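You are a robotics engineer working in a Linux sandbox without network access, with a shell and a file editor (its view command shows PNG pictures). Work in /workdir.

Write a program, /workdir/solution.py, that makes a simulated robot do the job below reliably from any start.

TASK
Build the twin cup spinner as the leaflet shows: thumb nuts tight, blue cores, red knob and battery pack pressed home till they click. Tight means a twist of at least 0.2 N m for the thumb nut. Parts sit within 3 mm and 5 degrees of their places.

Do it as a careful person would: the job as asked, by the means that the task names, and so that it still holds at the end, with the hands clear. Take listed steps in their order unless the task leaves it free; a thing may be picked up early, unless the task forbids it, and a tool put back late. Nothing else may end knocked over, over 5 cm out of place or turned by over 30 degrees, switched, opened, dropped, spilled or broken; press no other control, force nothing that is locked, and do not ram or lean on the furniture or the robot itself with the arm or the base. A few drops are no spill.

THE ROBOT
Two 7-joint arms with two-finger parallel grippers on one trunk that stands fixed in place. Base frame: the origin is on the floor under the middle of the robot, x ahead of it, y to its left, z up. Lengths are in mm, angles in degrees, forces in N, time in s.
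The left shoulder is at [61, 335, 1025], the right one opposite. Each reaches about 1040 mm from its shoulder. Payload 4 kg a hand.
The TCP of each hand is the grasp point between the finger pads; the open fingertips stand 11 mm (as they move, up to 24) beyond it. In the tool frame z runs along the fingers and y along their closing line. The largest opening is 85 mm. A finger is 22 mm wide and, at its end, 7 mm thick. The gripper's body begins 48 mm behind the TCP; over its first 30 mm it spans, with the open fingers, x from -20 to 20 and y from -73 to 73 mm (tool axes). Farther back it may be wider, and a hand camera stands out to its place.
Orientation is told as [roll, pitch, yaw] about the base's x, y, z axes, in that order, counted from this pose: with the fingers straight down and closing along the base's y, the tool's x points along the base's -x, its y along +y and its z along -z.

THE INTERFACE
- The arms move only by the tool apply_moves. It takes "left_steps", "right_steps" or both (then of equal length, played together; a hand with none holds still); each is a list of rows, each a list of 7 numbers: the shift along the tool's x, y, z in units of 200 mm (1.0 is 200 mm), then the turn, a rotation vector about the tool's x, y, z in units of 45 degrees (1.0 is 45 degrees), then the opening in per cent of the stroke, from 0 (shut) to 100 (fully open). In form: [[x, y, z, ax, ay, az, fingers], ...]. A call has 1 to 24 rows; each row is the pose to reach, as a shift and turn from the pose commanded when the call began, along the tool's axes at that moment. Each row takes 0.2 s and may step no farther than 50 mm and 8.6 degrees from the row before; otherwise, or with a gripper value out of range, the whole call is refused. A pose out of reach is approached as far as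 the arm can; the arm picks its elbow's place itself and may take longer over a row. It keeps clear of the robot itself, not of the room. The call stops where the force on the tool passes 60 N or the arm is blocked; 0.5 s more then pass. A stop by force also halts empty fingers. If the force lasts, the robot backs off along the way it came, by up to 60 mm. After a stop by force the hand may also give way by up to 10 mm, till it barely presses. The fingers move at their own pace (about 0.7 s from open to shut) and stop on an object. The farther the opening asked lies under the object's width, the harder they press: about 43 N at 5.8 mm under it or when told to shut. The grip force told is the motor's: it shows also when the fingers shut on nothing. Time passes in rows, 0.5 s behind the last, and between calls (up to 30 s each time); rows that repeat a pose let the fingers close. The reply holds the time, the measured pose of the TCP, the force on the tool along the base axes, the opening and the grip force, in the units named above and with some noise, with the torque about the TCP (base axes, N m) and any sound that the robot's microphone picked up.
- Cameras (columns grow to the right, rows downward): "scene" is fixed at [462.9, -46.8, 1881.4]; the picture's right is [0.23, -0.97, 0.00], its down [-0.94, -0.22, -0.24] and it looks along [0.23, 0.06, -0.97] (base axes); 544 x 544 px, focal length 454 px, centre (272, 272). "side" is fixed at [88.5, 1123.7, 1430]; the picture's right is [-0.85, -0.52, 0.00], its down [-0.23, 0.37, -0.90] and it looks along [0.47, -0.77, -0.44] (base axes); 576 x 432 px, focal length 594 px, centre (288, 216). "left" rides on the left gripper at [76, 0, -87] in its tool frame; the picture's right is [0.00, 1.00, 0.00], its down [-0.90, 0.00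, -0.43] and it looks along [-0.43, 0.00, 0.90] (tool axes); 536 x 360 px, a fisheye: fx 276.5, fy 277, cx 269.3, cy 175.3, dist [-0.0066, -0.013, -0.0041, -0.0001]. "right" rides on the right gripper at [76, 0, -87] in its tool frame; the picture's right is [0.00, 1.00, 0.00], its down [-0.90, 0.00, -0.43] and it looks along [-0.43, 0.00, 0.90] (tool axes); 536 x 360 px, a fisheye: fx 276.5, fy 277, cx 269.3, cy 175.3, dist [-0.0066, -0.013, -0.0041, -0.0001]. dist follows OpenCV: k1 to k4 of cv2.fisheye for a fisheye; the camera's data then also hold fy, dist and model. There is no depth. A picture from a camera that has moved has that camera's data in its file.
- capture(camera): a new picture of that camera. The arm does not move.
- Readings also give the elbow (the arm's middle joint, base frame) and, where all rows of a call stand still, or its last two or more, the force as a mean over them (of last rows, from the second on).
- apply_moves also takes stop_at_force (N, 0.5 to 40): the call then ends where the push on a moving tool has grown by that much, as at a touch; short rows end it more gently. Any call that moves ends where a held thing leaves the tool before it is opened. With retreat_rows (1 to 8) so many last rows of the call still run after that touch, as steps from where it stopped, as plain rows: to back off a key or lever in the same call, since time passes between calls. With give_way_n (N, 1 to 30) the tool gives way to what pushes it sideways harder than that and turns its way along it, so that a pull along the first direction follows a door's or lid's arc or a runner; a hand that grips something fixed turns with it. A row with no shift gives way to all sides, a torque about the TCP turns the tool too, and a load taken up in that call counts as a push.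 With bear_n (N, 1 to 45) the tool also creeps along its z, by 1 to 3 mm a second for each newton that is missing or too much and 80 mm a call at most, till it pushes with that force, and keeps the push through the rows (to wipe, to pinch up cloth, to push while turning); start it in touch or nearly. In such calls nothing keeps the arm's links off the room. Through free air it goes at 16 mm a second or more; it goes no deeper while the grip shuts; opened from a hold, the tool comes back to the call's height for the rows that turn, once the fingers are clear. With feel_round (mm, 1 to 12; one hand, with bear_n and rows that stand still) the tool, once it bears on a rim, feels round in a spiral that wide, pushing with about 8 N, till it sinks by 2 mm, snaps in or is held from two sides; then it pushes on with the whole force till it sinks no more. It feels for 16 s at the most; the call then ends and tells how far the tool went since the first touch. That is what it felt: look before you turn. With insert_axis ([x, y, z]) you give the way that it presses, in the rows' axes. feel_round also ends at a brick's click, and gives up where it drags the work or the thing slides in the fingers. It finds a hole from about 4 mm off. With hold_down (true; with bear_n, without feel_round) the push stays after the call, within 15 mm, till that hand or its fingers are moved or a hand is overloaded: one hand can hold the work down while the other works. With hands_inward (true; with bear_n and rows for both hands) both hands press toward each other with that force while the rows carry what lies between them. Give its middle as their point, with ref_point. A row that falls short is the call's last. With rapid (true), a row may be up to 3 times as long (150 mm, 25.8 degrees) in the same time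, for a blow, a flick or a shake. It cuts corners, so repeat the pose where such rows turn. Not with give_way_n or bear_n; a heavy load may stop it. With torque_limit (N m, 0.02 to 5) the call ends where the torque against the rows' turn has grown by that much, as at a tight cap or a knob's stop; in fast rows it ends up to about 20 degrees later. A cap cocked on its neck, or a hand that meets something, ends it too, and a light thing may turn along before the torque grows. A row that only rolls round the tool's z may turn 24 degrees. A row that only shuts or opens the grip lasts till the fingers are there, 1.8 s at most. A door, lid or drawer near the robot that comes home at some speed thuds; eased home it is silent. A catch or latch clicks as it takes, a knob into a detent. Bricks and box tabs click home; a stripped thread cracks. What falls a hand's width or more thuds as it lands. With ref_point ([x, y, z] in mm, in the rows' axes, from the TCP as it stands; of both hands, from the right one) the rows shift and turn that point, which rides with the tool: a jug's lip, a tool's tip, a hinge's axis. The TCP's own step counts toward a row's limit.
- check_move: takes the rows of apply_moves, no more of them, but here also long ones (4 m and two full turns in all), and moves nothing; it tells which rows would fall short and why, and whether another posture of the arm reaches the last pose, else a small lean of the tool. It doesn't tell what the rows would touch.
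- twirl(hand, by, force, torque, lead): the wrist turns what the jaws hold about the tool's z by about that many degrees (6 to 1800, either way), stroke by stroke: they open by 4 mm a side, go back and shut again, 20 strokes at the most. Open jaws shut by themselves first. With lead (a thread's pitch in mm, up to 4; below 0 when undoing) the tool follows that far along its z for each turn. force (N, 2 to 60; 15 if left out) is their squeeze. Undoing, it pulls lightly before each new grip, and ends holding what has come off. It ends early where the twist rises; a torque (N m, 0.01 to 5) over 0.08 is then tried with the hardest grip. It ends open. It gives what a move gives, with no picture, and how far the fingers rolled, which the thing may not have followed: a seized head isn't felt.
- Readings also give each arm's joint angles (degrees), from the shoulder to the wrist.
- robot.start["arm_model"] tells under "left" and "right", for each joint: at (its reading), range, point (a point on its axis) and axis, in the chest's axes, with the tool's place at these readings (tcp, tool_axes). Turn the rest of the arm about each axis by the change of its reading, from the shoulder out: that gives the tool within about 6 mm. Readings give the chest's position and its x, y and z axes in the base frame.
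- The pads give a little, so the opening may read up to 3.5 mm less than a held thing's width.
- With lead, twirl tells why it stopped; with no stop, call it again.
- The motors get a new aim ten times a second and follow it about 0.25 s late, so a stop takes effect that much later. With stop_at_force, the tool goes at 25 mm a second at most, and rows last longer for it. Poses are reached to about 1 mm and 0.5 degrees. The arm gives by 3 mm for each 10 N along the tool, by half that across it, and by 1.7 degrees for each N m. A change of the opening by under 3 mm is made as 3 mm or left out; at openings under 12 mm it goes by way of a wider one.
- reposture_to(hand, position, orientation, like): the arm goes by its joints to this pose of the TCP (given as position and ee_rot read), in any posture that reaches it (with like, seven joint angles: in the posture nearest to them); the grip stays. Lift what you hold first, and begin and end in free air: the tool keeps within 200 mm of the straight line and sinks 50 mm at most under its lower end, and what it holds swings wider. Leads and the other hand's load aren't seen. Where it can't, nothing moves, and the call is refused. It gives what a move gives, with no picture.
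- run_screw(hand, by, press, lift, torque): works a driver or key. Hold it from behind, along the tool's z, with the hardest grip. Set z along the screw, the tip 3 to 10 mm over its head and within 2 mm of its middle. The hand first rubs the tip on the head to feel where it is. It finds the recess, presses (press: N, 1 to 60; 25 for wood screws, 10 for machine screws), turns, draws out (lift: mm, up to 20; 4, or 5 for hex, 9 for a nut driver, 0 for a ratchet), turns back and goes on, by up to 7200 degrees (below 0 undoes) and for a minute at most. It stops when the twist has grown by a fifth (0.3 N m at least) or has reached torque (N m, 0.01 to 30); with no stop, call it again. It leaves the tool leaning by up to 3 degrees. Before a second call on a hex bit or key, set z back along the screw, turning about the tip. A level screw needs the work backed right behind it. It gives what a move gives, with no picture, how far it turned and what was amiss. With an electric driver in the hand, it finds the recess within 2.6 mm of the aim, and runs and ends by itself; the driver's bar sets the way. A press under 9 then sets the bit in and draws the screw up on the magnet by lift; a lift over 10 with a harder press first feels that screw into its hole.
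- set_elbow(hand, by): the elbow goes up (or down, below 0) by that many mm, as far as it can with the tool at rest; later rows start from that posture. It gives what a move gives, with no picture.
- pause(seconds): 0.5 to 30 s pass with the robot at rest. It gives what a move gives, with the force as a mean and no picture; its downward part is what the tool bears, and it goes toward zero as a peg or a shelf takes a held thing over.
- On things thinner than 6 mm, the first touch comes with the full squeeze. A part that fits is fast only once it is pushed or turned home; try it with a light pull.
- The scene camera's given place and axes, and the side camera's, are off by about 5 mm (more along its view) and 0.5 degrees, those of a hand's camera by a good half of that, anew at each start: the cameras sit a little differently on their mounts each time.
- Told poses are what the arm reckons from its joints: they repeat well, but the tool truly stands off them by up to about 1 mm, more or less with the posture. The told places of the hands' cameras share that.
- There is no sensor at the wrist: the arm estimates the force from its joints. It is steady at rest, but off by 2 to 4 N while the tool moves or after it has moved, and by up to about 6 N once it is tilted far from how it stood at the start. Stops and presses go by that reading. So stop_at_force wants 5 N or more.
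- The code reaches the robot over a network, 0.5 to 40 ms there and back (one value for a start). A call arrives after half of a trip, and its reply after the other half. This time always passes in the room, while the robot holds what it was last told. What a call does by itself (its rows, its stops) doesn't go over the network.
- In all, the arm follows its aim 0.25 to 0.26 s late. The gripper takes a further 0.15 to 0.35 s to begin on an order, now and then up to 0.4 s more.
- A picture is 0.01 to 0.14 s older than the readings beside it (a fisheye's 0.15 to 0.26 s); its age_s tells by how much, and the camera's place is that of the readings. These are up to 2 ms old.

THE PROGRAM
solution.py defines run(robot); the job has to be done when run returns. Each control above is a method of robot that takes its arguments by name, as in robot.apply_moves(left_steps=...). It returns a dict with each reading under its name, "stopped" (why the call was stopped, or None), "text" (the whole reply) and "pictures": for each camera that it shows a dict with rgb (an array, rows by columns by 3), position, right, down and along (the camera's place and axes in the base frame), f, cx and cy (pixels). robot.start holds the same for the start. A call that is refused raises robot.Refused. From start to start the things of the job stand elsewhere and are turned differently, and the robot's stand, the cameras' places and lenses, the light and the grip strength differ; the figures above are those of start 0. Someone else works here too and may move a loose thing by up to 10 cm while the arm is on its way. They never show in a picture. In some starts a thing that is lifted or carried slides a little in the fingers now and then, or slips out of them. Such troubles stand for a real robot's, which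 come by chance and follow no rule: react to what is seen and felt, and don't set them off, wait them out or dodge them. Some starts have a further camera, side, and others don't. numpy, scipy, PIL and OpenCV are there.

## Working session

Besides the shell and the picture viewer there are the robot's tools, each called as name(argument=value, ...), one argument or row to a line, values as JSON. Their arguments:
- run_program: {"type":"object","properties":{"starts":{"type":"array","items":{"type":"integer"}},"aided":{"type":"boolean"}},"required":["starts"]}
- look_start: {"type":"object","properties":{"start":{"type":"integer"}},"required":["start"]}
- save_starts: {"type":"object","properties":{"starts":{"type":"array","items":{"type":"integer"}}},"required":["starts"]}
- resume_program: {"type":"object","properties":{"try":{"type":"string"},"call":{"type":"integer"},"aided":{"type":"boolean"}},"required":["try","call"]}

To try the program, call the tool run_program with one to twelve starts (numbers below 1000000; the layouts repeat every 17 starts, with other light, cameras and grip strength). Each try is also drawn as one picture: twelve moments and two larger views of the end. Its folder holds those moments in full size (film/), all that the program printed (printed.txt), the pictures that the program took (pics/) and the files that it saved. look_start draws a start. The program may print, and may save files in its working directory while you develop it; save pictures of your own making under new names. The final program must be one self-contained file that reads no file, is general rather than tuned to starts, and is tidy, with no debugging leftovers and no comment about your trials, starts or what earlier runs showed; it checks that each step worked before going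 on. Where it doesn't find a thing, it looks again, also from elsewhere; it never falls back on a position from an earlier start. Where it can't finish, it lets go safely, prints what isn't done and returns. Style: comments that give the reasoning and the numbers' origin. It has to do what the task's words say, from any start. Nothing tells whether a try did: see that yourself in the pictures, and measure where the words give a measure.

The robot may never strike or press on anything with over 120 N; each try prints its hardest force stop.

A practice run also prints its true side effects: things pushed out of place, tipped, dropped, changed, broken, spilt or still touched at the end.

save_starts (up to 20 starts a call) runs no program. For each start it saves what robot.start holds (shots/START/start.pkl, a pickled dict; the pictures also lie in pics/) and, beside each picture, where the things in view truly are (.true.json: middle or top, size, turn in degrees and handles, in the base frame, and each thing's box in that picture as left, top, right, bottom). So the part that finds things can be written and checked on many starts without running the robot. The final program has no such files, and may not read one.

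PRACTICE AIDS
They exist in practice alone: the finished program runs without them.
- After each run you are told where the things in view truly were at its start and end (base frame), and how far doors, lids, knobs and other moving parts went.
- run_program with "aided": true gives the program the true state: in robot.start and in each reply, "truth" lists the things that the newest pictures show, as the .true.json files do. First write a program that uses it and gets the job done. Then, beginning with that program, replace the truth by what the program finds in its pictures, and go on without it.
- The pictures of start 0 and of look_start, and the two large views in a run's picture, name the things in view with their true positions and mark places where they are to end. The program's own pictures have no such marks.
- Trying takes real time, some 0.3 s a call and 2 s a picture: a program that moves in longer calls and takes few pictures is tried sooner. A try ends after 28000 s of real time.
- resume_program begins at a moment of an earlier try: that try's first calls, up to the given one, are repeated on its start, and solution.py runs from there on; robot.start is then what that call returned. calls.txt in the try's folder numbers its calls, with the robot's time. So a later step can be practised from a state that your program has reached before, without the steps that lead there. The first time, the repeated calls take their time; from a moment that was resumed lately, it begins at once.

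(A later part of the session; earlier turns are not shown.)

```bash
cd /workdir && cat src/i_seats.py src/k_fitting.py src/z_run.py
```

```text
# ---------------------------------------------------------------- where the parts go

HOVER = 16.0  # A part is first lined up this far before it engages.
MOST_TRIES = 3


class Seat:
    """A part's place, on the base or on a host part, and the way in to it.

    The part engages entry mm before its place, and slides freely till it is short mm from it.
    """

    def __init__(self, kind, place, entry, way=-Z, host=None, short=0.0):
        self.kind, self.place, self.entry, self.way, self.host, self.short = kind, place, entry, way, host, short
        self.clicks = kind in ("core", "battery", "knob")
        self.slack = {"pan": 3 * (X + Y), "arbor": 3 * X}.get(kind, 0)  # how far it may lie off the seat's line
        self.part, self.done, self.clicked, self.riders, self.tries = None, False, False, [], 0
        if host:
            host.riders.append(self)

    @property
    def is_open(self):
        """Whether it is still to be worked on. A part that sits in it and can't be set right is left at last."""
        return not self.done and not (self.part and self.tries >= MOST_TRIES)

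    def attach(self, bench, part):
        """Counts the part to the work, although it may not be home or fast yet."""
        bench.loose = [other for other in bench.loose if other is not part]
        bench.work.append(part)
        self.part, self.done = part, False

    def detach(self, bench):
        bench.work.remove(self.part)
        self.part, self.done = None, False

    def arms(self, bench):
        """The arms that may fit the part. The right hand is needed at the far end of a core's arbor."""
        return [bench.left] if self.kind == "core" else bench.arms

    def frame(self, bench):
        if self.host:
            return nearest_twin(self.host.kind, self.host.part.frame, bench.base) @ pose(self.place)
        return bench.base @ pose(self.place)

    def direction(self, bench):
        return self.frame(bench)[:3, :3] @ self.way

    def plays(self, bench):
        """How the host can move with what rides on it: an arbor has 2 mm of end play, the motor under 1 mm."""
        if not self.host:
            return []
        parts = [seat.part for seat in [self.host, *self.host.riders] if seat.part]
        sigma = [2, 0.4, 0.2, 0, 0.2, 0.4] if self.host.kind == "arbor" else [0.5, 0.5, 0.3, 0, 0, 1]
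        return [Freedom(sigma, parts, [pose(parts[0].place, bench.base[:3, :3])] * len(parts))]

    def in_line(self, bench, part, back=0.0):
        """The part's pose when it is in line with this seat and back mm short of it."""
        return shifted(nearest_twin(self.kind, self.frame(bench), part.frame), -back * self.direction(bench))

    def tool(self, bench, arm, back=0.0):
        return self.in_line(bench, arm.load, back) @ inverse(arm.load_pose)

    def left_to_go(self, bench, part):
        return (self.frame(bench)[:3, 3] - part.place) @ self.direction(bench)

    def is_near(self, bench, part, most_left, most_aside, most_turn):
        left = self.left_to_go(bench, part)
        off = inverse(self.in_line(bench, part, left)) @ part.frame
        return -6 < left < most_left and length(off[:3, 3]) < most_aside and length(turn_vector(off)) < most_turn

    def engages(self, bench, part):
        """Whether the part is already on its way in, where it can only go on or back."""
        return self.is_near(bench, part, self.entry - 2, 6, 10)

    def is_home(self, bench, but_for=0.0):
        """The task allows 3 mm and 5 degrees; the rest of that is left for the camera's error."""
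        return self.is_near(bench, self.part, 2 + but_for, 2.7, 4)


def leaflet():
    """The seats in the leaflet's order; of two alike the far one comes first, while the way to it is free."""
    sides = (1, -1)
    arbors = [Seat("arbor", (ARBOR_X, side * ARBOR_Y, ARBOR_Z), 20) for side in sides]
    motor = Seat("motor", (MOTOR_X, 0, 0), 17)
    return [
        *(Seat("pan", (PAN_X, side * ARBOR_Y, 0), 2.8) for side in sides),
        *(Seat("block", (x, 0, 0), STUD_TOP) for x in BLOCK_X),
        *arbors,
        *(Seat("bar", (x, 0, BLOCK_TOP), STUD_TOP - BLOCK_TOP) for x in BLOCK_X),
        *(Seat("nut", (x, side * STUD_Y, BAR_TOP), STUD_TOP - BAR_TOP, short=6.2) for x in BLOCK_X for side in sides),
        *(Seat("gear", (85.6, 0, 0), 25.5, -X, arbor) for arbor in arbors),
        *(Seat("core", (-72, 0, 0), 41, X, arbor, short=1) for arbor in arbors),
        Seat("battery", (*BATTERY_XY, 0), SOCKET_TOP, short=5),
        motor,
        Seat("knob", (0, 0, MOTOR_TOP + 2.2), 9.2, host=motor, short=1.2),
        Seat("guard", (GUARD_X, 0, 0), 16),
    ]


# ---------------------------------------------------------------- fitting one part

def sight(bench, arm, seat):
    """Looks at the held part and its seat, and tells how far it has yet to go."""
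    view = arm.look()
    bench.sight_work(view, seat.plays(bench))
    bench.sight_load(arm, view)
    if seat.engages(bench, arm.load):
        # One picture leaves a part's distance in doubt, but an engaged part can only be on the seat's line.
        measure(bench, seat, arm.load, [view])
        arm.note_load(arm.load.frame)
    return seat.left_to_go(bench, arm.load)


def measure(bench, seat, part, views):
    """Fits a part that should be in line with its seat to the views, and tells how far short of it the part is.

    From above, a part's height shows in little more than its size. So it is taken to be as far in as was thought,
    unless a fit that is free to go 6 mm either way is clearly better.
    """
    along, others, options = np.abs(seat.way), bench.others(part), []
    for span, par in ((0, 0.45), (6, 0.55)):
        trial = part.at(seat.in_line(bench, part, seat.left_to_go(bench, part)))
        spans, pairs = span * along + seat.slack, [(view, trial) for view in views]
        sigma = [*(0.5 - 0.3 * along + 0.7 * spans), 0.5, 0.5, 0.7]
        freedom = Freedom(sigma, [trial], [pose(trial.centre, bench.base[:3, :3])])
        search(pairs, freedom, [*spans, 0, 0, 0], others)
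        fit(pairs, [freedom], others)
        options.append((evidence(trial, views, others, par), trial))
    part.frame = max(options, key=lambda option: option[0])[1].frame
    if not any(shows(view, part, others) for view in views):
        raise Trouble(f"the {seat.kind} is not seen in its place")
    return seat.left_to_go(bench, part)


def look_down(bench, arm, seat):
    """A view of the seat from over it, with the fingers out of the way."""
    arm.opening = WIDEST
    arm.move(bench.raised(arm, arm.frame), pace=25, rest=2)
    view = arm.look()
    bench.sight_work(view, seat.plays(bench))
    return view


def line_up(bench, arm, seat):
    """Brings the load to just before its seat, by what the hand's camera shows of both.

    Each step goes the way that the part will, so that the joints' friction lags alike and drops out.
    """
    for back in (HOVER, HOVER / 2):
        arm.move(seat.tool(bench, arm, seat.entry + back), pace=BRISK, rest=1)
        sight(bench, arm, seat)
    arm.move(seat.tool(bench, arm, seat.entry + 3), pace=3)


def slide_home(bench, arm, seat):
    """Feeds the load along its way till it is home or held up; slowly where it engages and where it lands."""
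    # The rows reach far enough past the seat for the touch to end them; sideways the arm gives 1 mm a newton.
    backs, end = [seat.left_to_go(bench, arm.load)], seat.short - (5 if seat.way[2] else 16)
    while backs[-1] > end:
        slow = backs[-1] > seat.entry - 3 or backs[-1] < seat.short + 6
        backs.append(backs[-1] - (1.5 if slow else 5))
    start = arm.frame if seat.engages(bench, arm.load) else seat.tool(bench, arm, backs[0])
    arm.feel([shifted(start, (backs[0] - back) * seat.direction(bench)) for back in backs[1:]], 8)
    return sight(bench, arm, seat)


def feel_for_seat(bench, arm, seat):
    """Rubs the load round on the rim that holds it up, till it drops in."""
    axis = arm.frame[:3, :3].T @ seat.direction(bench)
    play({arm: [arm.frame]}, bear_n=9, feel_round=3, insert_axis=axis.tolist())
    return sight(bench, arm, seat)


def withdraw(bench, arm, seat):
    """Draws the load straight back from its seat."""
    back = seat.entry + HOVER + 3 - seat.left_to_go(bench, arm.load)
    arm.feel(arm.way(shifted(arm.frame, -max(back, 1) * seat.direction(bench)), pace=5), 12)


def insert(bench, arm, seat):
    """Gets the load as far into its seat as it slides; if feeling round won't do, it is drawn back and lined up anew."""
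    for _ in range(3):
        if not seat.engages(bench, arm.load):
            line_up(bench, arm, seat)
        left = slide_home(bench, arm, seat)
        if left > seat.short + 2.3:
            feel_for_seat(bench, arm, seat)
            left = slide_home(bench, arm, seat)
        if left < seat.short + 2.3:
            return
        withdraw(bench, arm, seat)
    raise Trouble(f"the {seat.kind} is held up {left:.1f} mm short")


def take_in_place(bench, seat):
    """Takes hold of a seat's part where it sits."""
    def locate(part, views):
        bench.sight_work(views[-1], seat.plays(bench))
        measure(bench, seat, part, views[-1:])

    for _ in range(2):
        plan = plan_carry(seat.part, [seat.part.frame], seat.arms(bench), bench.others(seat.part), bench.ceiling())
        if plan and bench.take(seat.part, plan, locate):
            return plan
    raise Trouble(f"the fingers can't get at the {seat.kind}")


def press_home(bench, seat, hands, **how):
    """Pushes harder by steps till the catch clicks, and eases off again. Push fits take 30 N at the most."""
    for force in (22, 33, 42):
        play({hand: [hand.frame] * 8 for hand in hands}, bear_n=force, **how)
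        seat.clicked |= any(hand.heard_click for hand in hands)
        if seat.clicked:
            break
    for _ in range(2):
        if not play({hand: [hand.frame] * 8 for hand in hands}, bear_n=3, **how):
            break
    if not seat.clicked:
        raise Trouble(f"the {seat.kind} did not click")


def press_core(bench, seat):
    """A core goes on sideways, which would push the base away; so the right hand pushes back at the arbor's far end.

    Its open fingers stand astride the gear's hub and bear on the disc, which also puts the gear against its collar.
    """
    gear_seat, left, right = seat.host.riders[0], bench.left, bench.right

    def astride():
        # The tips lead by 5 degrees, so that they touch first, near the axis; they start 3 mm off the disc.
        axes = tool_axes(bearing(bench.base[:3, 0]), 5 * bench.base[:3, 1])
        return backed(pose(carry(gear_seat.part.frame, 24 * X) - 4 * Z, axes), tip_reach(right.opening))

    right.opening, right.heard_click = 34, False
    bench.travel(right, backed(astride(), STANDOFF))
    right.move(backed(astride(), STANDOFF), pace=BRISK, rest=1)
    view = right.look()
    bench.sight_work(view, seat.plays(bench))
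    measure(bench, gear_seat, gear_seat.part, [view])
    bench.close_in(right, astride())
    middle = carry(inverse(right.frame), (left.place + right.place) / 2)
    press_home(bench, seat, bench.arms, hands_inward=True, ref_point=middle.tolist())
    right.opening = 44
    right.move(right.frame @ pose(7 * X), pace=3)
    right.move(backed(right.frame, STANDOFF), pace=10)
    bench.rise(right)
    # Arbor, gear and core are one piece now. It is left in the middle of its end play, for all three parts' sake.
    way = seat.direction(bench)
    for _ in range(2):
        sight(bench, left, seat)
        off = (carry(seat.host.frame(bench), seat.place) - left.load.place) @ way
        if abs(off) > 0.7:
            left.move(shifted(left.frame, np.clip(off, -2, 2) * way), pace=1)
        seat.host.part.frame = shifted(seat.host.part.frame, -seat.left_to_go(bench, left.load) * way)
        gear_seat.part.frame = gear_seat.in_line(bench, gear_seat.part)
        if abs(off) < 1.5:
            break


def fit_part(bench, seat):
    """Fits a part from the table, or finishes with one that was left partway in."""
    if seat.part:
        plan = take_in_place(bench, seat)
        bench.loose.append(seat.part)
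        seat.detach(bench)
    else:
        plan, seat.clicked = fetch(bench, seat), False
        bench.travel(plan.arm, shifted(plan.goal, -(seat.entry + HOVER) * seat.direction(bench)) @ plan.grip)
    arm, part = plan.arm, plan.arm.load
    arm.heard_click = False
    insert(bench, arm, seat)
    if seat.kind == "core":
        press_core(bench, seat)
    elif seat.clicks:
        press_home(bench, seat, [arm], insert_axis=(arm.frame[:3, :3].T @ seat.direction(bench)).tolist())
    seat.attach(bench, part)
    bench.let_go(arm, plan.release_opening)
    if seat.kind != "gear":
        # Its weight or its catch should have taken the part the rest of the way.
        part.frame = seat.in_line(bench, part, 0 if seat.clicks else seat.short)
    measure(bench, seat, part, [look_down(bench, arm, seat)])
    # A nut has yet to be turned down and a gear to be pushed up, and a click tells more than a picture does.
    if not seat.is_home(bench, {"nut": seat.short, "gear": 1.5}.get(seat.kind, 1.5 * seat.clicks)):
        raise Trouble(f"the {seat.kind} does not sit in its place")
    seat.done = seat.kind != "nut"


# ---------------------------------------------------------------- the thumb nuts

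PITCH = 1.0  # A nut is seen to sink by this for each turn.
STROKE = 280.0  # The wrist rolls 175 degrees to each side; its last 35 are left unused.
TWIST = 0.35  # N m; 0.2 are asked for, and the wrist's reading is good to about 0.1.


def spin_down(arm, width, strokes):
    """Runs a nut down its stud in long, quick strokes. The grip is light, so the pads slip once the nut is seated."""
    rolls = [pose(yaw=angle) for angle in spread(0, STROKE, 23.5)]
    for _ in range(strokes):
        # The hand first sinks by a little more than the nut will, which keeps the nut on the start of its thread.
        arm.opening = width - 3
        drive({arm: [arm.frame] + [arm.frame @ pose(1.5 * Z) @ roll for roll in rolls]})
        arm.opening = width + 9
        rise = pose((PITCH * STROKE / 360 - 1.5) * Z)
        drive({arm: [arm.frame] + [arm.frame @ rise @ inverse(roll) for roll in rolls]})


def tighten(bench, seat):
    """Turns the nut down till the wrist feels the twist, and looks whether it then sits on the bar."""
    nut = seat.part
    (centre, _, width, past, _), = PINCHES["nut"]

    def upright(arm, roll=0.0):
        place = carry(nut.frame, centre) + Z * (tip_reach(width) - past)
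        return pose(place, tool_axes(bearing(place - arm.shoulder) + roll))

    arm = min(bench.arms, key=lambda arm: arm.effort(upright(arm), 5))
    for _ in range(3):
        arm.opening = width + 14
        bench.travel(arm, backed(upright(arm, STROKE / 2), STANDOFF))
        arm.move(backed(upright(arm, STROKE / 2), STANDOFF / 2), pace=BRISK, rest=1)
        view = arm.look()
        bench.sight_work(view)
        left = measure(bench, seat, nut, [view])
        bench.close_in(arm, upright(arm, STROKE / 2))
        # The last half turn is left to twirl, which feels the twist rise but may miss a nut that is seated already.
        strokes = max(int((left / PITCH * 360 - 150) / STROKE), 0)
        spin_down(arm, width, strokes)
        nut.frame = shifted(nut.frame, -Z * PITCH * strokes * STROKE / 360)
        stopped = arm.read(bench.robot.twirl(hand=arm.name, by=600, force=30, lead=PITCH, torque=TWIST))["stopped"]
        bench.let_go(arm, width + 14)
        nut.frame = seat.frame(bench)
        if measure(bench, seat, nut, [look_down(bench, arm, seat)]) < 1.6 and "torque asked" in (stopped or ""):
            seat.done = True
            return
    raise Trouble("a nut won't come tight")


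# ---------------------------------------------------------------- the whole job

# Each new look at the table is from other places than the last, in case something was hidden.
SURVEY_OFFSETS = ((0, 0, 0), (-25, 30, 15), (10, -30, 30), (-45, 0, 5))
MOST_SETBACKS = 7  # in a row, without another part fitted


def inspect(bench, seat, views):
    """Checks a fitted part against the views. It is given up only if its place is in plain sight and empty."""
    part, was = seat.part, seat.part.frame
    near = facing(views, part, bench.known)
    in_sight = len(edge_hits(part, near, bench.known)) > 60
    try:
        measure(bench, seat, part, near)
        # From this far, a half hidden part's height is good to 3 mm only.
        if in_sight and support(part, near, bench.known) > 0.6 and not seat.is_near(bench, part, 5, 4, 6):
            seat.done = False
        else:
            part.frame = was
    except Trouble:
        part.frame = was
        if in_sight and not any(rider.part for rider in seat.riders):
            seat.detach(bench)


def look_into(bench, seat, views):
    """A part that slipped from the fingers over its seat may have dropped right in."""
    options = []
    for back in spread(0, seat.entry, 8):
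        part = Body(seat.kind, SHAPES[seat.kind], shifted(seat.frame(bench), -back * seat.direction(bench)))
        near = facing(views, part, bench.known)
        with contextlib.suppress(Trouble):
            measure(bench, seat, part, near)
            if colour_share(near[0], part, bench.known) > 0.6:
                options.append((support(part, near, bench.known), part))
    proof, part = max(options, key=lambda option: option[0], default=(0, None))
    if proof > 0.55:
        seat.attach(bench, part)


def take_stock(bench, seats, offsets, anyhow):
    """Looks the table over: what sits in its seat, and where the other parts lie. Looks again if one is missing."""
    for offset in itertools.islice(offsets, 3):
        views = bench.survey(offset)
        for seat in seats:
            if seat.part:
                inspect(bench, seat, views)
        empty = [seat for seat in seats if not seat.part]
        if empty and anyhow and sum(part.kind == empty[0].kind for part in bench.loose) < sum(
                seat.kind == empty[0].kind for seat in empty):
            look_into(bench, empty[0], views)
        if bench.find_loose([seat.kind for seat in empty if not seat.part], views, anyhow):
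            return
        anyhow = True


def build(bench, seats):
    """Fits what is still to be fitted, in the leaflet's order."""
    # Once parts are on the base, it is moved only if it has strayed far; that is by the nuts, which may turn.
    if base_astray(bench) > (3 if any(seat.part for seat in seats) else 1):
        for seat in seats:
            seat.done &= seat.kind != "nut"
        bring_base(bench)
    for seat in (seat for seat in seats if seat.is_open):
        seat.tries = seat.tries + 1 if seat.part else 0
        if not (seat.kind == "nut" and seat.part and seat.is_home(bench, seat.short)):
            fit_part(bench, seat)
        if not seat.done:
            tighten(bench, seat)


def unload(bench, arm, seat):
    """Gets rid of a held part: it is left in its seat if it is on its way in, and else put back by touch."""
    part = arm.load
    if seat and part.kind == seat.kind and seat.engages(bench, part):
        seat.clicked |= arm.heard_click
        seat.attach(bench, part)
    else:
        if seat and part.kind == seat.kind and seat.is_near(bench, part, seat.entry + 5, 15, 30):
            withdraw(bench, arm, seat)
        bench.travel(arm, arm.taken_at)
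        arm.feel(arm.way(shifted(arm.taken_at, -3 * Z), pace=5), 6)
    bench.let_go(arm, min(arm.width + 9, WIDEST))


def free_hands(bench, seats):
    """After a setback, gets both hands empty and back to their perches without disturbing more."""
    seat = next((seat for seat in seats if not seat.part), None)
    reply = bench.robot.pause(seconds=1)
    for arm in bench.arms:
        arm.read(reply)
        if arm.load and arm.width < arm.taken_width - 4:
            bench.loose = [part for part in bench.loose if part is not arm.load]
            arm.load = None
    for arm in sorted(bench.arms, key=lambda arm: arm.load is not None):
        with contextlib.suppress(Trouble):
            if arm.load:
                unload(bench, arm, seat)
            elif bench.raised(arm, arm.frame)[2, 3] > arm.place[2] + 2:
                arm.grip(max(arm.opening, min(arm.width + 9, WIDEST)) if arm.opening < arm.width else arm.opening)
                arm.feel(arm.way(backed(arm.frame, STANDOFF), pace=5), 15)
            bench.rise(arm)
    for arm in bench.arms:
        with contextlib.suppress(Trouble):
            bench.park(arm)
    bench.take_posture()


def run(robot):
    bench, seats = Bench(robot), leaflet()
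    offsets, setbacks, most_done, finished = itertools.cycle(SURVEY_OFFSETS), 0, 0, False
    bench.take_posture()
    while not finished and setbacks < MOST_SETBACKS:
        try:
            take_stock(bench, seats, offsets, setbacks > 0)
            finished = not any(seat.is_open for seat in seats)
            if not finished:
                build(bench, seats)
        except (Trouble, robot.Refused, ValueError) as trouble:
            print("Setback:", trouble)
            with contextlib.suppress(robot.Refused):
                free_hands(bench, seats)
        done = sum(seat.done for seat in seats)
        setbacks, most_done = 1 if done > most_done else setbacks + 1, max(done, most_done)
    with contextlib.suppress(Trouble):
        for arm in bench.arms:
            bench.park(arm)
    undone = [seat.kind for seat in seats if not seat.done]
    if finished and not undone:
        print("The spinner is built.")
    else:
        print("Not done:", ", ".join(undone) or "the last look at the spinner")
```

```bash
cd /workdir && cat src/d_finding.py
```

```text
# ---------------------------------------------------------------- finding parts

WORK_DEPTH = 910.0  # Beyond this x no hand gets down to the table; the leaflet stands there.
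CHANCE = np.random.default_rng(0)
UPRIGHT, ON_BACK, ON_FRONT, ON_LEFT, ON_RIGHT, UPSIDE_DOWN = (
    turn(v) for v in (0 * X, -90 * Y, 90 * Y, -90 * X, 90 * X, 180 * X))


class Look:
    """What tells a kind of part: its colours, the ways it can lie (the usual one first), how high the tray's
    cradles hold it, a mark that shows which way round it is, and the turns that leave its outline much the same."""

    def __init__(self, colours, count, rests, cradle=0.0, mark=None, flips=()):
        self.colours, self.count, self.rests, self.cradle, self.mark = colours.split(), count, rests, cradle, mark
        self.flips = [pose(pivot, turn(vector)) @ pose(np.negative(pivot)) for pivot, vector in flips]


# Large parts of clear colour come first: once found, they explain pixels that could pass for the others.
LOOKS = {
    "core": Look("blue", 2, [UPRIGHT, ON_BACK, ON_FRONT], 15.5, flips=[((-30, 0, 0), 180 * Z)]),
    "pan": Look("pink", 2, [UPRIGHT, UPSIDE_DOWN, ON_BACK, ON_LEFT]),
    "guard": Look("purple", 1, [UPRIGHT, ON_BACK]),
    "block": Look("teal", 2, [UPRIGHT, ON_BACK]),
    "motor": Look("teal", 1, [UPRIGHT, ON_FRONT, ON_LEFT, ON_RIGHT], 0, ("gold", blocks(([-54, -15, 37], [-43, 15, 67]))),
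                  [((0, 0, 0), angle * Z) for angle in (90, 180, 270)]),
    "arbor": Look("white", 2, [UPRIGHT], 11.5, ("gold", blocks(([79, -11, -11], [87, 11, 11]))), [((0, 0, 0), 180 * Z)]),
    "gear": Look("gold", 2, [UPRIGHT, ON_BACK, ON_FRONT], 16.2, flips=[((5, 0, 0), 180 * Z)]),
    "bar": Look("black", 2, [UPRIGHT, ON_BACK], 10.0),
    "battery": Look("black grey orange", 1, [UPRIGHT, ON_BACK, ON_LEFT, UPSIDE_DOWN], 0,
                    ("orange", blocks(([15, -24, 30], [16.5, 24, 40]), ([-16.5, -24, 30], [-15, 24, 40]))),
                    [((0, 0, 19.8), vector) for vector in (180 * X, 90 * Y, -90 * Y)]),
    "knob": Look("red", 1, [UPRIGHT, ON_BACK], flips=[((0, 0, 7.6), 180 * X)]),
    "nut": Look("gold", 4, [UPRIGHT, ON_BACK, UPSIDE_DOWN], flips=[((0, 0, 9), 180 * X)]),
}


class Rays:
    """Sample rays through the pixels of a colour (worth more than 0) and through those around them (less)."""

    def __init__(self, kind, views, known, near, reach, count=900):
        look, rows = LOOKS[kind], []
        front = next(body.place[0] for body in known if body.kind == "table")
        # Parts lie on or near the trays, which are 260 mm wide.
        sides = [body.place[1] + reach for body in known if body.kind == "tray" for reach in (-260, 260)]
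        solid = [body for body in known if body.kind in LOOKS or body.kind in ("plate", "base")]
        for view in views:
            own = view.coloured(*look.colours)
            mark = view.coloured(look.mark[0]) if look.mark else np.zeros_like(own)
            # The pixels of another part may lie in front of this one, so they count less than bare ground.
            bare = view.coloured("table", "wood")
            close = cv2.dilate(own.astype(np.uint8), np.ones((19, 19))) > 0
            step = 1 if kind in ("nut", "knob") else 2
            row, column = np.array(np.nonzero(close[::step, ::step])) * step
            pixels = np.stack([column, row], 1)
            ends = view.on_level(pixels, TABLE_TOP - 10)
            rays = unit(ends - view.place)
            keep = view.inside(pixels) & (rays[:, 2] < -0.45) & (ends[:, 0] < WORK_DEPTH + 60)
            keep &= (view.on_level(pixels, TABLE_TOP)[:, 0] > front) & (ends[:, 1] > min(sides)) & (ends[:, 1] < max(sides))
            keep &= np.linalg.norm(np.cross(rays, near - view.place), axis=1) < reach
            keep[keep] = ~view.covered(ends[keep], solid, 1.5)
            keep[keep] = ~view.covered(ends[keep], [view.hand], 2.5)
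            worth = np.where(own, 1.0, np.where(bare, -1.0, -0.4))[row, column]
            rows.append(np.column_stack([np.tile(view.place, (len(ends), 1)), ends, worth, mark[row, column]])[keep])
        rows = np.vstack(rows)
        marks = rows[rows[:, 7] > 0]
        self.marks = marks[CHANCE.permutation(len(marks))[:80]]
        self.mark_worth = 3.0 * len(marks) / max(len(self.marks), 1)
        # Rays of the colour itself are the rarer ones and tell more, so up to half of the sample goes to them.
        parts = [part.copy() for part in (rows[rows[:, 6] > 0], rows[rows[:, 6] <= 0])]
        for part in parts:
            part[:, 6] *= max(len(part) / (count // 2), 1)
        self.rows = np.vstack([part[CHANCE.permutation(len(part))[:count // 2]] for part in parts])
        self.kind = kind

    def score(self, axes, places, stride=1):
        def hits(shape, rows, grow=0.0):
            eyes, ends = (np.matmul(rows[None, :, k:k + 3] - places[:, None], axes).reshape(-1, 3) for k in (0, 3))
            return shape.hides(eyes, ends, grow).reshape(len(places), -1)

        # The colour has to end where the part does: what spills over its outline belongs to something larger.
        rows = self.rows[::stride]
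        inner, own = hits(SHAPES[self.kind], rows), rows[:, 6] > 0
        spill = hits(SHAPES[self.kind], rows[own], 6.0) & ~inner[:, own]
        total = (inner @ rows[:, 6] - 0.5 * spill @ rows[own, 6]) * stride
        if len(self.marks):
            total += hits(LOOKS[self.kind].mark[1], self.marks).sum(1) * self.mark_worth
        return total


def guesses(rays, near, reach, rests, loose, perches):
    """The poses that cover most of a part's colour, best first, by random trials and their refinement.

    A part that is not loose stands level; a loose one may also lean on something. It lies on the table,
    on a tray, in a cradle, or at one of the heights in perches.
    """
    kind = rays.kind
    model = Body(kind, SHAPES[kind], np.eye(4))
    seeds = rays.rows[rays.rows[:, 6] > 0]
    if len(seeds) < 20:
        return []
    count, lines, brood = 500 + 300 * len(rests), 8, 16
    rest = np.array(rests)[CHANCE.integers(len(rests), size=count)]
    axes = turn(np.outer(CHANCE.uniform(0, 360, count), Z)) @ rest
    floors = [0.0, TRAY_THICKNESS, TRAY_THICKNESS + LOOKS[kind].cradle] + list(perches)
    heights = TABLE_TOP + CHANCE.choice(floors, count) + np.abs(rest[:, 2]) @ (model.high - model.middle)
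    seeds = seeds[CHANCE.integers(len(seeds), size=count)]
    centres = seeds[:, :3] + (seeds[:, 3:6] - seeds[:, :3]) * ((heights - seeds[:, 2]) / (seeds[:, 5] - seeds[:, 2]))[:, None]

    def rated(axes, centres, stride=1):
        far = (np.linalg.norm((centres - near)[:, :2], axis=1) > reach) | (centres[:, 0] > WORK_DEPTH)
        return rays.score(axes, centres - axes @ model.middle, stride) - 1e6 * far

    # No spot gets more than half of the lines of search, lest one patch of colour take them all.
    scores, best = rated(axes, centres, 3), []
    for n in np.argsort(-scores):
        if len(best) < lines and sum(length(centres[n] - centres[k]) < 1.5 * model.radius for k in best) < lines // 2:
            best.append(n)
    best = (best * lines)[:lines]
    axes, centres = axes[best], centres[best]
    for size in np.geomspace(0.3 * model.radius + 2, 0.7, 12):
        wobble = CHANCE.normal(size=(lines, brood, 6)) * size * CHANCE.choice([0.15, 1], (lines, brood, 6))
        wobble[:, 0] = 0
        wobble *= [1, 1, 0.3, 0.7 * loose, 0.7 * loose, 1]
        new_axes = turn(np.degrees(wobble[..., 3:].reshape(-1, 3)) / model.radius) @ np.repeat(axes, brood, 0)
        new_centres = (centres[:, None] + wobble[..., :3]).reshape(-1, 3)
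        scores = rated(new_axes, new_centres)
        best = scores.reshape(lines, brood).argmax(1) + brood * np.arange(lines)
        axes, centres, scores = new_axes[best], new_centres[best], scores[best]
    return [(scores[n], model.at(pose(centres[n] - axes[n] @ model.middle, axes[n])))
            for n in np.argsort(-scores) if scores[n] > 0]


def edge_hits(body, views, others):
    return np.concatenate([Outline(view, body, others, 1.5).hits() for view in views])


def joint_support(bodies, views, others):
    """How well the views bear bodies out: the share of their visible edges that they show."""
    hits = np.concatenate([edge_hits(body, views, others) for body in bodies])
    return hits.sum() / (len(hits) + 8)


def support(body, views, others):
    return joint_support([body], views, others)


def colour_share(view, part, others):
    """How much of what the view should show of a part, its rim aside, is of the part's colour."""
    pixels = np.mgrid[:view.size[0]:3, :view.size[1]:3].reshape(2, -1).T
    pixels = pixels[view.inside(pixels)]
    points = view.place + view.rays(pixels) * length(part.centre - view.place)
    keep = view.covered(2 * points - view.place, [part], -1.5)
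    keep[keep] = ~view.covered(points[keep], [view.hand] + [body for body in others if body is not part])
    return view.coloured(*LOOKS[part.kind].colours)[pixels[keep, 1], pixels[keep, 0]].sum() / (keep.sum() + 1)


def shows(view, part, others):
    """Whether a close view bears a part out: by its edges or, where teeth or shade spoil those, by its colour too."""
    proof = support(part, [view], others)
    return proof > 0.48 or proof > 0.28 and colour_share(view, part, others) > 0.6


def evidence(body, views, others, par=0.45):
    """Ranks poses of one part: an edge that shows counts for a pose, one that fails to counts against it."""
    return (edge_hits(body, views, others) - par).sum()


def refine(bodies, views, others, sigma, spans=(), reaches=(3, 2, 1.5)):
    """Fits bodies that move as one to the views, first by a search over each of the spans.

    Shifts and turns are about the first body's centre, in level axes with x along its longest side.
    """
    first = bodies[0]
    frame = pose(first.centre, yaw=bearing(first.frame[:3, (first.high - first.low).argmax()]))
    freedom = Freedom(sigma, bodies, [frame] * len(bodies))
    pairs = [(view, body) for view in views for body in bodies]
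    for span in spans:
        search(pairs, freedom, span, others + bodies)
    fit(pairs, [freedom], others + bodies, reaches)


def levelled(body):
    """The body with its steepest axis set upright."""
    axes = body.frame[:3, :3]
    axis = np.abs(axes[2]).argmax()
    up = axes[:, axis] * np.sign(axes[2, axis])
    level = turn(unit(np.cross(up, Z)) * angle_between(up, Z)) @ axes
    return body.at(pose(body.centre - level @ body.middle, level))


def ground(points, known):
    """The height of the table, tray or plate under each point."""
    height = np.full(len(points), TABLE_TOP)
    for body in known:
        if body.kind in ("tray", "plate"):
            local = carry(inverse(body.frame), points)
            height[(np.abs(local[:, :2]) < body.high[:2]).all(1)] = body.place[2]
    return height


def lowered(body, known):
    """The body moved up or down till it just touches the ground."""
    skin = body.skin
    return body.at(shifted(body.frame, Z * (ground(skin, known) - skin[:, 2]).max()))


def ways_to_lie(body, known):
    """The poses near the body's in which it can be at rest: level, on its cradle, or leaning on a board's edge."""
    level = lowered(levelled(body), known)
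    ways = [level]
    if LOOKS[body.kind].cradle:
        ways.append(level.at(shifted(level.frame, Z * LOOKS[body.kind].cradle)))
    for board in (b for b in known if b.kind in ("tray", "plate")):
        local = carry(inverse(board.frame), body.centre)[:2]
        beyond = np.abs(local) - board.high[:2]
        if -3 < beyond.max() < body.radius:
            outward = board.frame[:3, beyond.argmax()] * np.sign(local[beyond.argmax()])
            for angle in (8, 16, 28, 42):
                axes = turn(np.cross(Z, outward) * angle) @ level.frame[:3, :3]
                ways.append(lowered(body.at(pose(body.centre - axes @ body.middle, axes)), known))
    return ways


def slid(body, views, known):
    """A long part moved along itself to where most of its cross edges show; its long edges fit anywhere."""
    axis, shifts = body.frame[:3, (body.high - body.low).argmax()], spread(-70, 70, 0.7)
    score = np.zeros(len(shifts))
    for view in views:
        outline = Outline(view, body, known, 1)
        if len(outline.points):
            slope = view.slope(outline.world(), outline.normals)
            cross = np.abs(unit(slope) @ axis) > 0.4
            pixels = view.project(outline.world()[cross, None] + shifts[:, None] * axis)
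            step = 0.7 * outline.normals[cross, None]
            if cross.any():
                one, other = view.read(view.channels, pixels + step), view.read(view.channels, pixels - step)
                change = np.linalg.norm(one - other, axis=2) / (25 + (one + other)[..., 0] / 2)
                score += (change / (change + 0.15) * view.inside(pixels)).sum(0)
    return body.at(shifted(body.frame, axis * shifts[score.argmax()]))


def settle(body, views, known):
    """A loose part fitted in the best of the ways that it can lie, or freely if none of them will do."""
    slide = [5 + body.radius / 10, 0, 0, 0, 0, 0]
    options = []
    for way in ways_to_lie(body, known):
        lean = 0 if np.abs(way.frame[2, :3]).max() > 0.9999 else 4
        refine([way], views, known, [8, 8, 0.3, lean, lean, 5], [[6, 6, 0, 0, 0, min(200 / body.radius, 4)], slide])
        if body.kind in ("arbor", "bar"):
            way = slid(way, views, known)
            refine([way], views, known, [2, 2, 0.3, lean, lean, 1])
        # A fit with more freedom always matches a little better, so it has to win by a margin.
        options.append((evidence(way, views, known, 0.48 if lean else 0.45), way))
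    best = max(options, key=lambda pair: pair[0])
    if support(best[1], views, known) < 0.6:
        free = body.at(body.frame)
        refine([free], views, known, [5, 5, 4, 8, 8, 5], [slide], (4, 3, 2, 1.5))
        best = max(best, (evidence(free, views, known, 0.6), free), key=lambda pair: pair[0])
    return best[1]


def find(kind, views, known, near=(700, 0, TABLE_TOP), reach=700, anyhow=False):
    """The likeliest part of a kind that the known bodies don't account for; None if the views show none."""
    look, near = LOOKS[kind], np.array(near, float)
    rests = look.rests if anyhow or kind == "battery" else [UPRIGHT]
    loose = anyhow or kind in ("nut", "knob", "battery", "motor", "pan")
    perches = PLATE_THICKNESS + np.array([0, 20, 45, 70]) if anyhow else ()  # It may have fallen on the work.
    decoys = []
    for attempt in range(4):
        rays = Rays(kind, views, known + decoys, near, reach + length(np.ptp(SHAPES[kind].corners, axis=0)) / 2)
        options, found, tried = guesses(rays, near, reach, rests, loose, perches), [], []
        for score, guess in options:
            if len(tried) < 3 and score > 0.4 * options[0][0] and not any(alike(guess, other) for other in tried):
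                best_views = facing(views, guess, known)
                body = settle(guess, best_views, known)
                tried += [guess]
                if not any(alike(body, other) for _, other in found):
                    for way in [body] + [settle(body.at(body.frame @ flip), best_views, known) for flip in look.flips]:
                        # True parts show over 0.6 of their edges, and mere patches of their colour under 0.45.
                        if support(way, best_views, known) > 0.5:
                            colour = max(rays.score(way.frame[None, :3, :3], way.place[None])[0], 0)
                            likely = 1 if way.frame[2, 2] > -0.3 else 0.8  # Few parts lie upside down.
                            found.append((evidence(way, best_views, known) * colour * likely, way))
        if found or not tried:
            return max(found, key=lambda pair: pair[0])[1] if found else None
        # The first miss may be bad luck in the trials; after that, what was tried is set aside.
        decoys += tried if attempt else []
    return None


def facing(views, body, others=(), most=3):
    """The few views that show a body best: near, not at the picture's rim, and not hidden."""
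    points = body.skin[::len(body.shape.skin) // 30 + 1]
    solid = [other for other in others if other is not body and other.kind in LOOKS]

    def worth(view):
        toward = body.centre - view.place
        seen = view.inside(view.project(points))
        seen[seen] = ~view.covered(points[seen], solid + [view.hand])
        return seen.mean() / length(toward) * np.clip(unit(toward) @ view.frame[:3, 2] - 0.4, 0.0, 0.5)

    worths = np.array([worth(view) for view in views])
    return [views[n] for n in np.argsort(-worths)[:most] if worths[n] >= 0.3 * worths.max()]


def alike(body, other):
    """Whether two poses of a kind fill about the same space in the same way."""
    apart = turn_vector(inverse(body.frame) @ other.frame)
    if body.kind in ROUND:
        apart = angle_between(body.frame[:3, ROUND[body.kind]], other.frame[:3, ROUND[body.kind]])
    elif body.kind in TWOFOLD:
        apart = min(length(apart), length(turn_vector(inverse(body.frame) @ other.frame @ pose(yaw=180))))
    return length(apart) < 12 and length(body.centre - other.centre) < 8


def find_table(views):
    """The table as a body, its origin on the front edge: there the top's colour gives way to the floor's."""
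    xs = spread(400, 580, 2)
    grid = np.stack(np.meshgrid(xs, spread(-500, 500, 10), [TABLE_TOP]), -1)[:, :, 0]
    votes = np.zeros(len(xs))
    for view in views:
        pixels = view.project(grid)
        seen = view.inside(pixels) & ~view.covered(grid.reshape(-1, 3), [view.hand], 3).reshape(grid.shape[:2])
        light = view.read(view.channels, pixels)[..., 0] * view.read(np.float32(view.coloured("table")), pixels)
        votes[3:-3] += ((light[:, 6:] - light[:, :-6]) * (seen[:, 6:] & seen[:, :-6])).sum(0)
    return Body("table", blocks(([0, -900, -40], [700, 900, 0])), pose([xs[votes.argmax()], 0, TABLE_TOP]))


def find_boards(kind, count, views, table):
    """Plates or trays: in a plan of the table, the rectangles that are most of their colour inside and least outside."""
    colour, top = ("white", PLATE_THICKNESS) if kind == "plate" else ("wood", TRAY_THICKNESS)
    cell, steps = 4.0, np.arange(-190, 191)
    grid = np.stack(np.meshgrid(700 + cell * steps, cell * steps, [TABLE_TOP + top]), -1)[:, :, 0]
    within = (grid[..., 0] > table.place[0]) & (grid[..., 0] < WORK_DEPTH + 40) & (np.abs(grid[..., 1]) < 650)
    votes, looks = np.zeros((2, *within.shape), np.float32)
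    for view in views:
        pixels = view.project(grid)
        seen = within & view.inside(pixels) & (unit(grid - view.place)[..., 2] < -0.6)
        seen[seen] = ~view.covered(grid[seen], [view.hand], 3)
        other = view.coloured("table", "wood" if kind == "plate" else "table")
        votes += seen * view.read(np.float32(view.coloured(colour)) - other, pixels)
        looks += seen
    plan, boards = votes / (looks + np.float32(0.5)), []
    size = np.rint(SHAPES[kind].corners.max(0)[:2] / cell).astype(int) * 2 + 1
    for _ in range(count):
        options = []
        for yaw in np.arange(-90, 90, 1.5):
            warp = cv2.getRotationMatrix2D((190, 190), yaw, 1)
            turned = cv2.warpAffine(plan, warp, plan.shape)
            inner, outer = (cv2.boxFilter(turned, -1, tuple(size + rim), normalize=False) for rim in (0, 8))
            _, score, _, spot = cv2.minMaxLoc(2 * inner - outer)
            options.append((score, yaw, *(cv2.invertAffineTransform(warp) @ [*spot, 1] - 190) * cell))
        _, yaw, x, y = max(options)
        boards.append(Body(kind, SHAPES[kind], pose([700 + x, y, TABLE_TOP + top], yaw=yaw)))
        plan[(np.abs(carry(inverse(boards[-1].frame), grid)[..., :2]) < boards[-1].high[:2]).all(-1)] = -0.5
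        refine(boards[-1:], views, [], [5, 5, 0, 0, 0, 2], [[5, 5, 0, 0, 0, 1.5]])
    return boards


def find_work(work, views, table):
    """Moves the plate and all on it to where the views show them.

    The plate's outline fits either way round; what stands on it tells which.
    """
    plate, options = find_boards("plate", 1, views, table)[0], []
    for frame in (plate.frame, plate.frame @ pose(yaw=180), work[0].frame):
        trial = [body.at(frame @ inverse(work[0].frame) @ body.frame) for body in work]
        near = facing(views, trial[0], most=6)
        refine(trial, near, [], [5, 5, 0, 0, 0, 3], [[4, 4, 0, 0, 0, 1.5]])
        options.append((joint_support(trial[1:], near, trial), trial))
    proof, best = max(options, key=lambda pair: pair[0])
    if proof < 0.4:
        raise Trouble("the base is not to be seen")
    for body, moved in zip(work, best):
        body.frame = moved.frame


def find_clutter(views, known):
    """Points of the table that hold something else than parts of the job, or that no view shows to be bare."""
    grid = np.stack(np.meshgrid(spread(480, 960, 8), spread(-640, 640, 8), [TABLE_TOP + 1]), -1).reshape(-1, 3)
    grid = grid[ground(grid, known) == TABLE_TOP]
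    solid = [body for body in known if body.kind not in ("table", "wall")]
    bare, looks = np.zeros((2, len(grid)))
    for view in views:
        pixels = view.project(grid)
        seen = view.inside(pixels) & (unit(grid - view.place)[:, 2] < -0.5)
        seen[seen] = ~view.covered(grid[seen], solid + [view.hand], 2)
        bare += seen * view.read(np.float32(view.coloured("table")), pixels[None])[0]
        looks += seen
    # Deep shadow along a board's edge is no clutter.
    edge = np.any([ground(grid + 14 * way, known) > TABLE_TOP for way in (X, -X, Y, -Y)], axis=0)
    return grid[(bare < 0.4 * looks + 0.1) & ~edge]


def seat_on_pads(views):
    """A first fit of a hand camera's place on its mount, by where the open pads show."""
    mount = Freedom([2.5, 2.5, 2.5, 0.3, 0.3, 0.3], views, [view.frame for view in views])
    pairs = [(view, Body("fingers", pad_edges(WIDEST), view.hand.frame)) for view in views]
    search(pairs, mount, [7, 7, 6, 0, 0, 0], [])
    fit(pairs, [mount], [])


def calibrate(cameras, groups, known):
    """Fits each hand camera's seat on its mount, with the hand's own pads and groups of bodies on the table.

    The pads fix the camera's place in the tool, and the things seen from several places fix its axes.
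    """
    pairs, freedoms = [], []
    for views in cameras:
        mount = Freedom([2.5, 2.5, 2.5, 0.3, 0.3, 0.3], views, [view.frame for view in views])
        errors = [inverse(view.told) @ view.frame for view in views]
        mount.total = np.concatenate([errors[0][:3, 3], turn_vector(errors[0])])
        freedoms.append(mount)
        for view in views:
            # The arm's own error moves hand and camera together, differently in each posture.
            pads = Body("fingers", pad_edges(WIDEST), view.hand.frame)
            freedoms.append(Freedom([0.6, 0.6, 0.6, 0.1, 0.1, 0.12], [view, pads], [pads.frame] * 2))
            pairs += [(view, body) for body in [pads] + sum(groups, [])]
    for group in groups:
        freedoms.append(Freedom([5, 5, 0, 0, 0, 3], group, [pose(group[0].centre)] * len(group)))
    fit(pairs, freedoms, known, (5, 4, 3, 2, 2, 1.5))
    mounts = [pose(f.total[:3], turn(f.total[3:])) for f in freedoms if f.sigma[0] == 2.5]
    return mounts
```

```bash
cd /workdir && cat src/e_arms.py t14.py t6.py; cat build.py
```

```text
# ---------------------------------------------------------------- the arms

UPPER_ARM, FOREARM, HAND = 420.8, 314.4, 309.0  # from robot.start["arm_model"]
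LONGEST_REACH = 718.0  # Shoulder to wrist; the stretched arm measures 735, but follows badly near that.
FINGERS_DOWN = np.diag([1.0, -1.0, -1.0])  # with the camera on the far side, where the wrist's roll is centred
FAST, BRISK = 45.0, 14.0  # mm a row: above everything, and down among the parts
TURN_PER_ROW = 7.8


def tool_axes(roll, lean=(0, 0, 0)):
    """The tool's axes with its camera at the bearing roll, then leant by a level turn vector."""
    return turn(lean) @ turn(Z * roll) @ FINGERS_DOWN


def lean_and_roll(frame):
    lean = unit(np.cross(-Z, frame[:3, 2])) * angle_between(-Z, frame[:3, 2])
    return lean, bearing(turn(-lean) @ frame[:3, 0])


def backed(frames, by):
    """Tool poses drawn back along their fingers."""
    return frames @ pose(-by * Z)


def bridged(poses):
    """The poses with more between them wherever a step is too long for a row."""
    out = poses[:1]
    for start, end in zip(poses, poses[1:]):
        step = inverse(start) @ end
        count = int(max(length(step[:3, 3]) / (FAST + 1), length(turn_vector(step)) / (TURN_PER_ROW + 0.2))) + 1
        out += [start @ pose(step[:3, 3] * t, turn(turn_vector(step) * t)) for t in np.arange(1, count + 1) / count]
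    return out


class Arm:
    """One arm: its readings, its reach, its camera and what it holds."""

    def __init__(self, robot, name):
        self.robot, self.name = robot, name
        self.side = 1 if name == "left" else -1
        self.shoulder = np.add(robot.start["chest position"], [61, 335 * self.side, 0.3])
        self.perch = pose([440, 400 * self.side, 1175], FINGERS_DOWN)  # where it waits
        self.mount, self.cast = np.eye(4), np.zeros(2)
        self.opening = WIDEST
        self.load = self.load_pose = None  # the held part, and its pose in the tool as last seen
        self.taken_at = self.taken_width = self.taken_pose = None  # the tool's pose, its opening and that pose, as taken
        self.heard_click = False
        self.read(robot.start)

    def read(self, reply):
        axes = Rotation.from_euler("xyz", reply[self.name + "_ee_rot"], degrees=True).as_matrix()
        self.frame = pose(reply[self.name + "_position"], axes @ np.diag([-1.0, 1.0, -1.0]))
        self.width = float(np.clip(reply[self.name + "_gripper_width"], 0, WIDEST))
        self.force = np.array(reply[self.name + "_wrist_force"])
        self.reply = reply
        self.heard_click |= any(sound in str(reply.get("heard")) for sound in ("snap", "click"))
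        if self.load:
            self.load.frame = self.frame @ self.load_pose
        return reply

    @property
    def place(self):
        return self.frame[:3, 3]

    def note_load(self, frame, lasting=True):
        self.load.frame, self.load_pose = frame, inverse(self.frame) @ frame
        if lasting:
            self.taken_pose = self.load_pose

    def hand(self, whole=False):
        return Body("hand", hand_shape(round(self.width), whole), self.frame)

    def posture(self, frames):
        """For tool poses, with the elbow up: the wrist's distance from the shoulder, its bend and its roll."""
        x, z = frames[..., :3, 0], frames[..., :3, 2]
        span = frames[..., :3, 3] - HAND * z - self.shoulder
        far, along = np.linalg.norm(span, axis=-1, keepdims=True), unit(span)
        cosine = np.clip((far ** 2 + FOREARM ** 2 - UPPER_ARM ** 2) / (2 * far * FOREARM), -1, 1)
        forearm = along * cosine - unit(Z - along * along[..., 2:]) * np.sqrt(1 - cosine ** 2)
        hinge = unit(np.cross(forearm, z))
        bend = np.degrees(np.arccos(np.clip((forearm * z).sum(-1), -1, 1)))
        return far[..., 0], bend, np.degrees(np.arctan2((x * hinge).sum(-1), (x * np.cross(z, hinge)).sum(-1)))

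    def effort(self, frames, slack=0.0):
        """How awkward tool poses are, about 1 for each thing that is. Out of the joints' ranges it is infinite."""
        far, bend, roll = self.posture(frames)
        lean = np.degrees(np.arccos(np.clip(-frames[..., 2, 2], -1, 1)))
        fine = (far < LONGEST_REACH + slack) & (far > 330) & (bend > 18) & (bend < 110) & (np.abs(roll) < 150)
        # This far across, the hand still passes 50 mm clear of the other one on its perch.
        fine &= backed(frames, HAND)[..., 1, 3] * self.side > -200
        cost = (lean / 30) ** 2 + (roll / 140) ** 4 + (np.maximum(far - 695, 0) / 25) ** 2
        return np.where(fine & (lean < 52), cost + (np.maximum(35 - bend, 0) / 12) ** 2, np.inf)

    def way(self, *stops, pace=FAST):
        """Rows from here through the stops. The wrist rolls the way round that keeps it off its end stops."""
        poses, start = [], self.frame
        for stop in stops:
            ends = []
            for frame in (start, stop):
                lean, roll = lean_and_roll(frame)
                centred = bearing(frame[:3, 3] - HAND * frame[:3, 2] - self.shoulder) + self.posture(frame)[2]
                ends.append(np.concatenate([frame[:3, 3], lean, [centred + wrapped(roll - centred)]]))
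            change = ends[1] - ends[0]
            count = int(max(length(change[:3]) / pace, length(change[3:]) / TURN_PER_ROW)) + 1
            # The arm cuts corners unless it is given a row's time to catch up.
            poses += poses[-1:] + [pose(at[:3], tool_axes(at[6], at[3:6]))
                                   for at in np.linspace(ends[0], ends[1], count + 1)[1:]]
            start = stop
        return bridged([self.frame] + poses)[1:]

    def miss(self, frame):
        """How far the tool is from a pose; 1 stands for 4 mm or 2.5 degrees."""
        step = inverse(self.frame) @ frame
        return max(length(step[:3, 3]) / 4, length(turn_vector(step)) / 2.5)

    def within_reach(self, frame):
        """The tool pose, drawn level toward the shoulder as far as the wrist needs."""
        span = frame[:3, 3] - HAND * frame[:3, 2] - self.shoulder
        most = np.sqrt((LONGEST_REACH + 7) ** 2 - span[2] ** 2)
        return shifted(frame, -unit(span * [1, 1, 0]) * max(length(span[:2]) - most, 0))

    def rows(self, poses):
        steps = [inverse(self.frame) @ frame for frame in poses]
        share = float(np.clip(100 * self.opening / WIDEST, 0, 100))
        return [[*(step[:3, 3] / 200).tolist(), *(turn_vector(step) / 45).tolist(), share] for step in steps]

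    def move(self, *stops, pace=FAST, rest=0):
        poses = self.way(*stops, pace=pace)
        drive({self: poses + poses[-1:] * rest})

    def feel(self, poses, force):
        """Moves through the poses till the push has grown by the force; tells whether it has."""
        return any(play({self: poses[first:first + 24]}, stop_at_force=force) for first in range(0, len(poses), 24))

    def grip(self, opening):
        self.opening = opening
        play({self: [self.frame]})

    def look(self):
        return View(self.robot.capture(camera=self.name)["pictures"][self.name], self.mount, self.hand(), self.cast)


def play(ways, **options):
    """One call with a list of poses for each arm. Tells why it was stopped, if it was."""
    robot = next(iter(ways)).robot
    reply = robot.apply_moves(**{arm.name + "_steps": arm.rows(poses) for arm, poses in ways.items()}, **options)
    for arm in ways:
        arm.read(reply)
    return reply["stopped"]


def drive(ways):
    """Plays each arm's list of poses, all at once; an arm that is through first waits at its end."""
    count = max(len(poses) for poses in ways.values())
    for first in range(0, count, 24):
        parts = {arm: (poses + poses[-1:] * count)[first:min(first + 24, count)] for arm, poses in ways.items()}
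        stopped, ends = play(parts), {arm: poses[-1:] * 2 for arm, poses in parts.items()}
        if not stopped and 1 < max(arm.miss(poses[0]) for arm, poses in ends.items()) < 3:
            stopped = play(ends)  # An arm that shifts its elbow on the way arrives late.
        if stopped:
            raise Trouble(f"a move was stopped: {stopped}")
        if max(arm.miss(poses[0]) for arm, poses in ends.items()) > 1.2:
            raise Trouble("an arm fell short of a pose")
# dry run with a dropped part: t14.py layout seed
from t5 import *
import t5
t5.log=lambda *a:None
def dropped(k,rng,only=None):
    vs,_=cached(k)
    for idx,rests in ((0,[UPSIDE_DOWN,ON_LEFT,UPRIGHT]),(2,[ON_BACK]),(4,[UPRIGHT]),(6,[ON_BACK,UPSIDE_DOWN,UPRIGHT]),(8,[ON_BACK,UPSIDE_DOWN]),(12,[ON_BACK,ON_FRONT,UPRIGHT]),(14,[ON_BACK,ON_FRONT,UPRIGHT]),(16,[UPSIDE_DOWN,ON_LEFT]),(17,[ON_FRONT,ON_LEFT]),(18,[ON_BACK,UPSIDE_DOWN]),(19,[ON_BACK])):
      for rest in rests:
        b=bench(k);b.clutter=find_clutter(vs,b.known);b.set_base(home_of_base(b));seats=leaflet()
        s=seats[idx]
        if only and s.kind not in only: continue
        for q in seats[:idx]:
            p=next(p for p in b.loose if p.kind==q.kind);p.frame=q.frame(b);q.attach(b,p)
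        same=[p for p in b.loose if p.kind==s.kind];part=same[0]
        for p in same[1:]: b.loose.remove(p)
        spots=list(itertools.islice(free_spots(b,part,rest,4,part.centre+rng.normal(size=3)*25,False),1))[0]
        part.frame=spots[rng.integers(len(spots))]
        t=time.process_time();line=f'{k} {s.kind} up={part.frame[2,:3].round()} at {part.centre.round()} yaw {bearing(part.frame[:3,1]):.0f}'
        try:
            for _ in range(6):
                p,plan,final=next_carry(b,s);f=lambda g:'%.0f/%.0f'%(length(lean_and_roll(g)[0]),lean_and_roll(g)[1])
                line+=f' [{"" if final else p.kind+"->"+str(plan.goal[:3,3].round())} {plan.arm.name[0]} c{plan.cost:.0f} {f(p.frame@plan.grip)} {f(plan.goal@plan.grip)}]'
                p.frame=plan.goal;plan.arm.frame=plan.goal@plan.grip
                if final: break
            else: line+=' NOT FINAL'
        except Trouble as e: line+=' TROUBLE '+str(e)
        print(line+' %.0fs'%(time.process_time()-t),flush=True)
dropped(int(sys.argv[1]),np.random.default_rng(int(sys.argv[2])),sys.argv[3:])
# dry run of the whole plan on the surveyed layouts
from t5 import *
import t5
QUIET=[True]
def dry(k):
    b=bench(k);vs,_=cached(k);b.clutter=find_clutter(vs,b.known);b.set_base(home_of_base(b));out=[f'== {k} home y {b.base[1,3]:.0f}']
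    t5.log=lambda *a:None
    for s in leaflet():
        t=time.process_time();line=s.kind
        try:
            for _ in range(5):
                part,plan,final=next_carry(b,s);f=lambda g:'%.0f/%.0f'%(length(lean_and_roll(g)[0]),lean_and_roll(g)[1])
                line+=f' [{"" if final else part.kind+"->"+str(plan.goal[:3,3].round())} {plan.arm.name[0]} c{plan.cost:.1f} w{plan.width:.0f} {f(part.frame@plan.grip)} {f(plan.goal@plan.grip)}]'
                part.frame=plan.goal;plan.arm.frame=plan.goal@plan.grip
                if final: b.loose.remove(part);b.work.append(part);s.part=part;break
        except Trouble as e:
            line+=' TROUBLE '+str(e);s.part=Body(s.kind,SHAPES[s.kind],s.frame(b));b.work.append(s.part)
        out.append(line+' %.0fs'%(time.process_time()-t))
    print(*[l for l in out if '-v' in sys.argv or '==' in l or '->' in l or 'TROUBLE' in l or max(map(float,re.findall(r' c(-?[0-9.]+)',l)))>5],sep='\n',flush=True)
import re
if __name__=='__main__':
    for k in sys.argv[1:]:
        if k!='-v': dry(int(k))
# python3 build.py            -> final solution.py
# python3 build.py dev/x.py   -> sources + dev harness + that script (defines run)
import glob,sys
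src=''.join(open(f).read() for f in sorted(glob.glob('/workdir/src/[a-z]_*.py')))
if len(sys.argv)>1:
    src+='\n\n'+open('/workdir/dev/harness.py').read()+'\nARGS=%r\n'%sys.argv[2:]+open(sys.argv[1]).read()
compile(src,'solution.py','exec');open('/workdir/solution.py','w').write(src);print(len(src.splitlines()),'lines')
```

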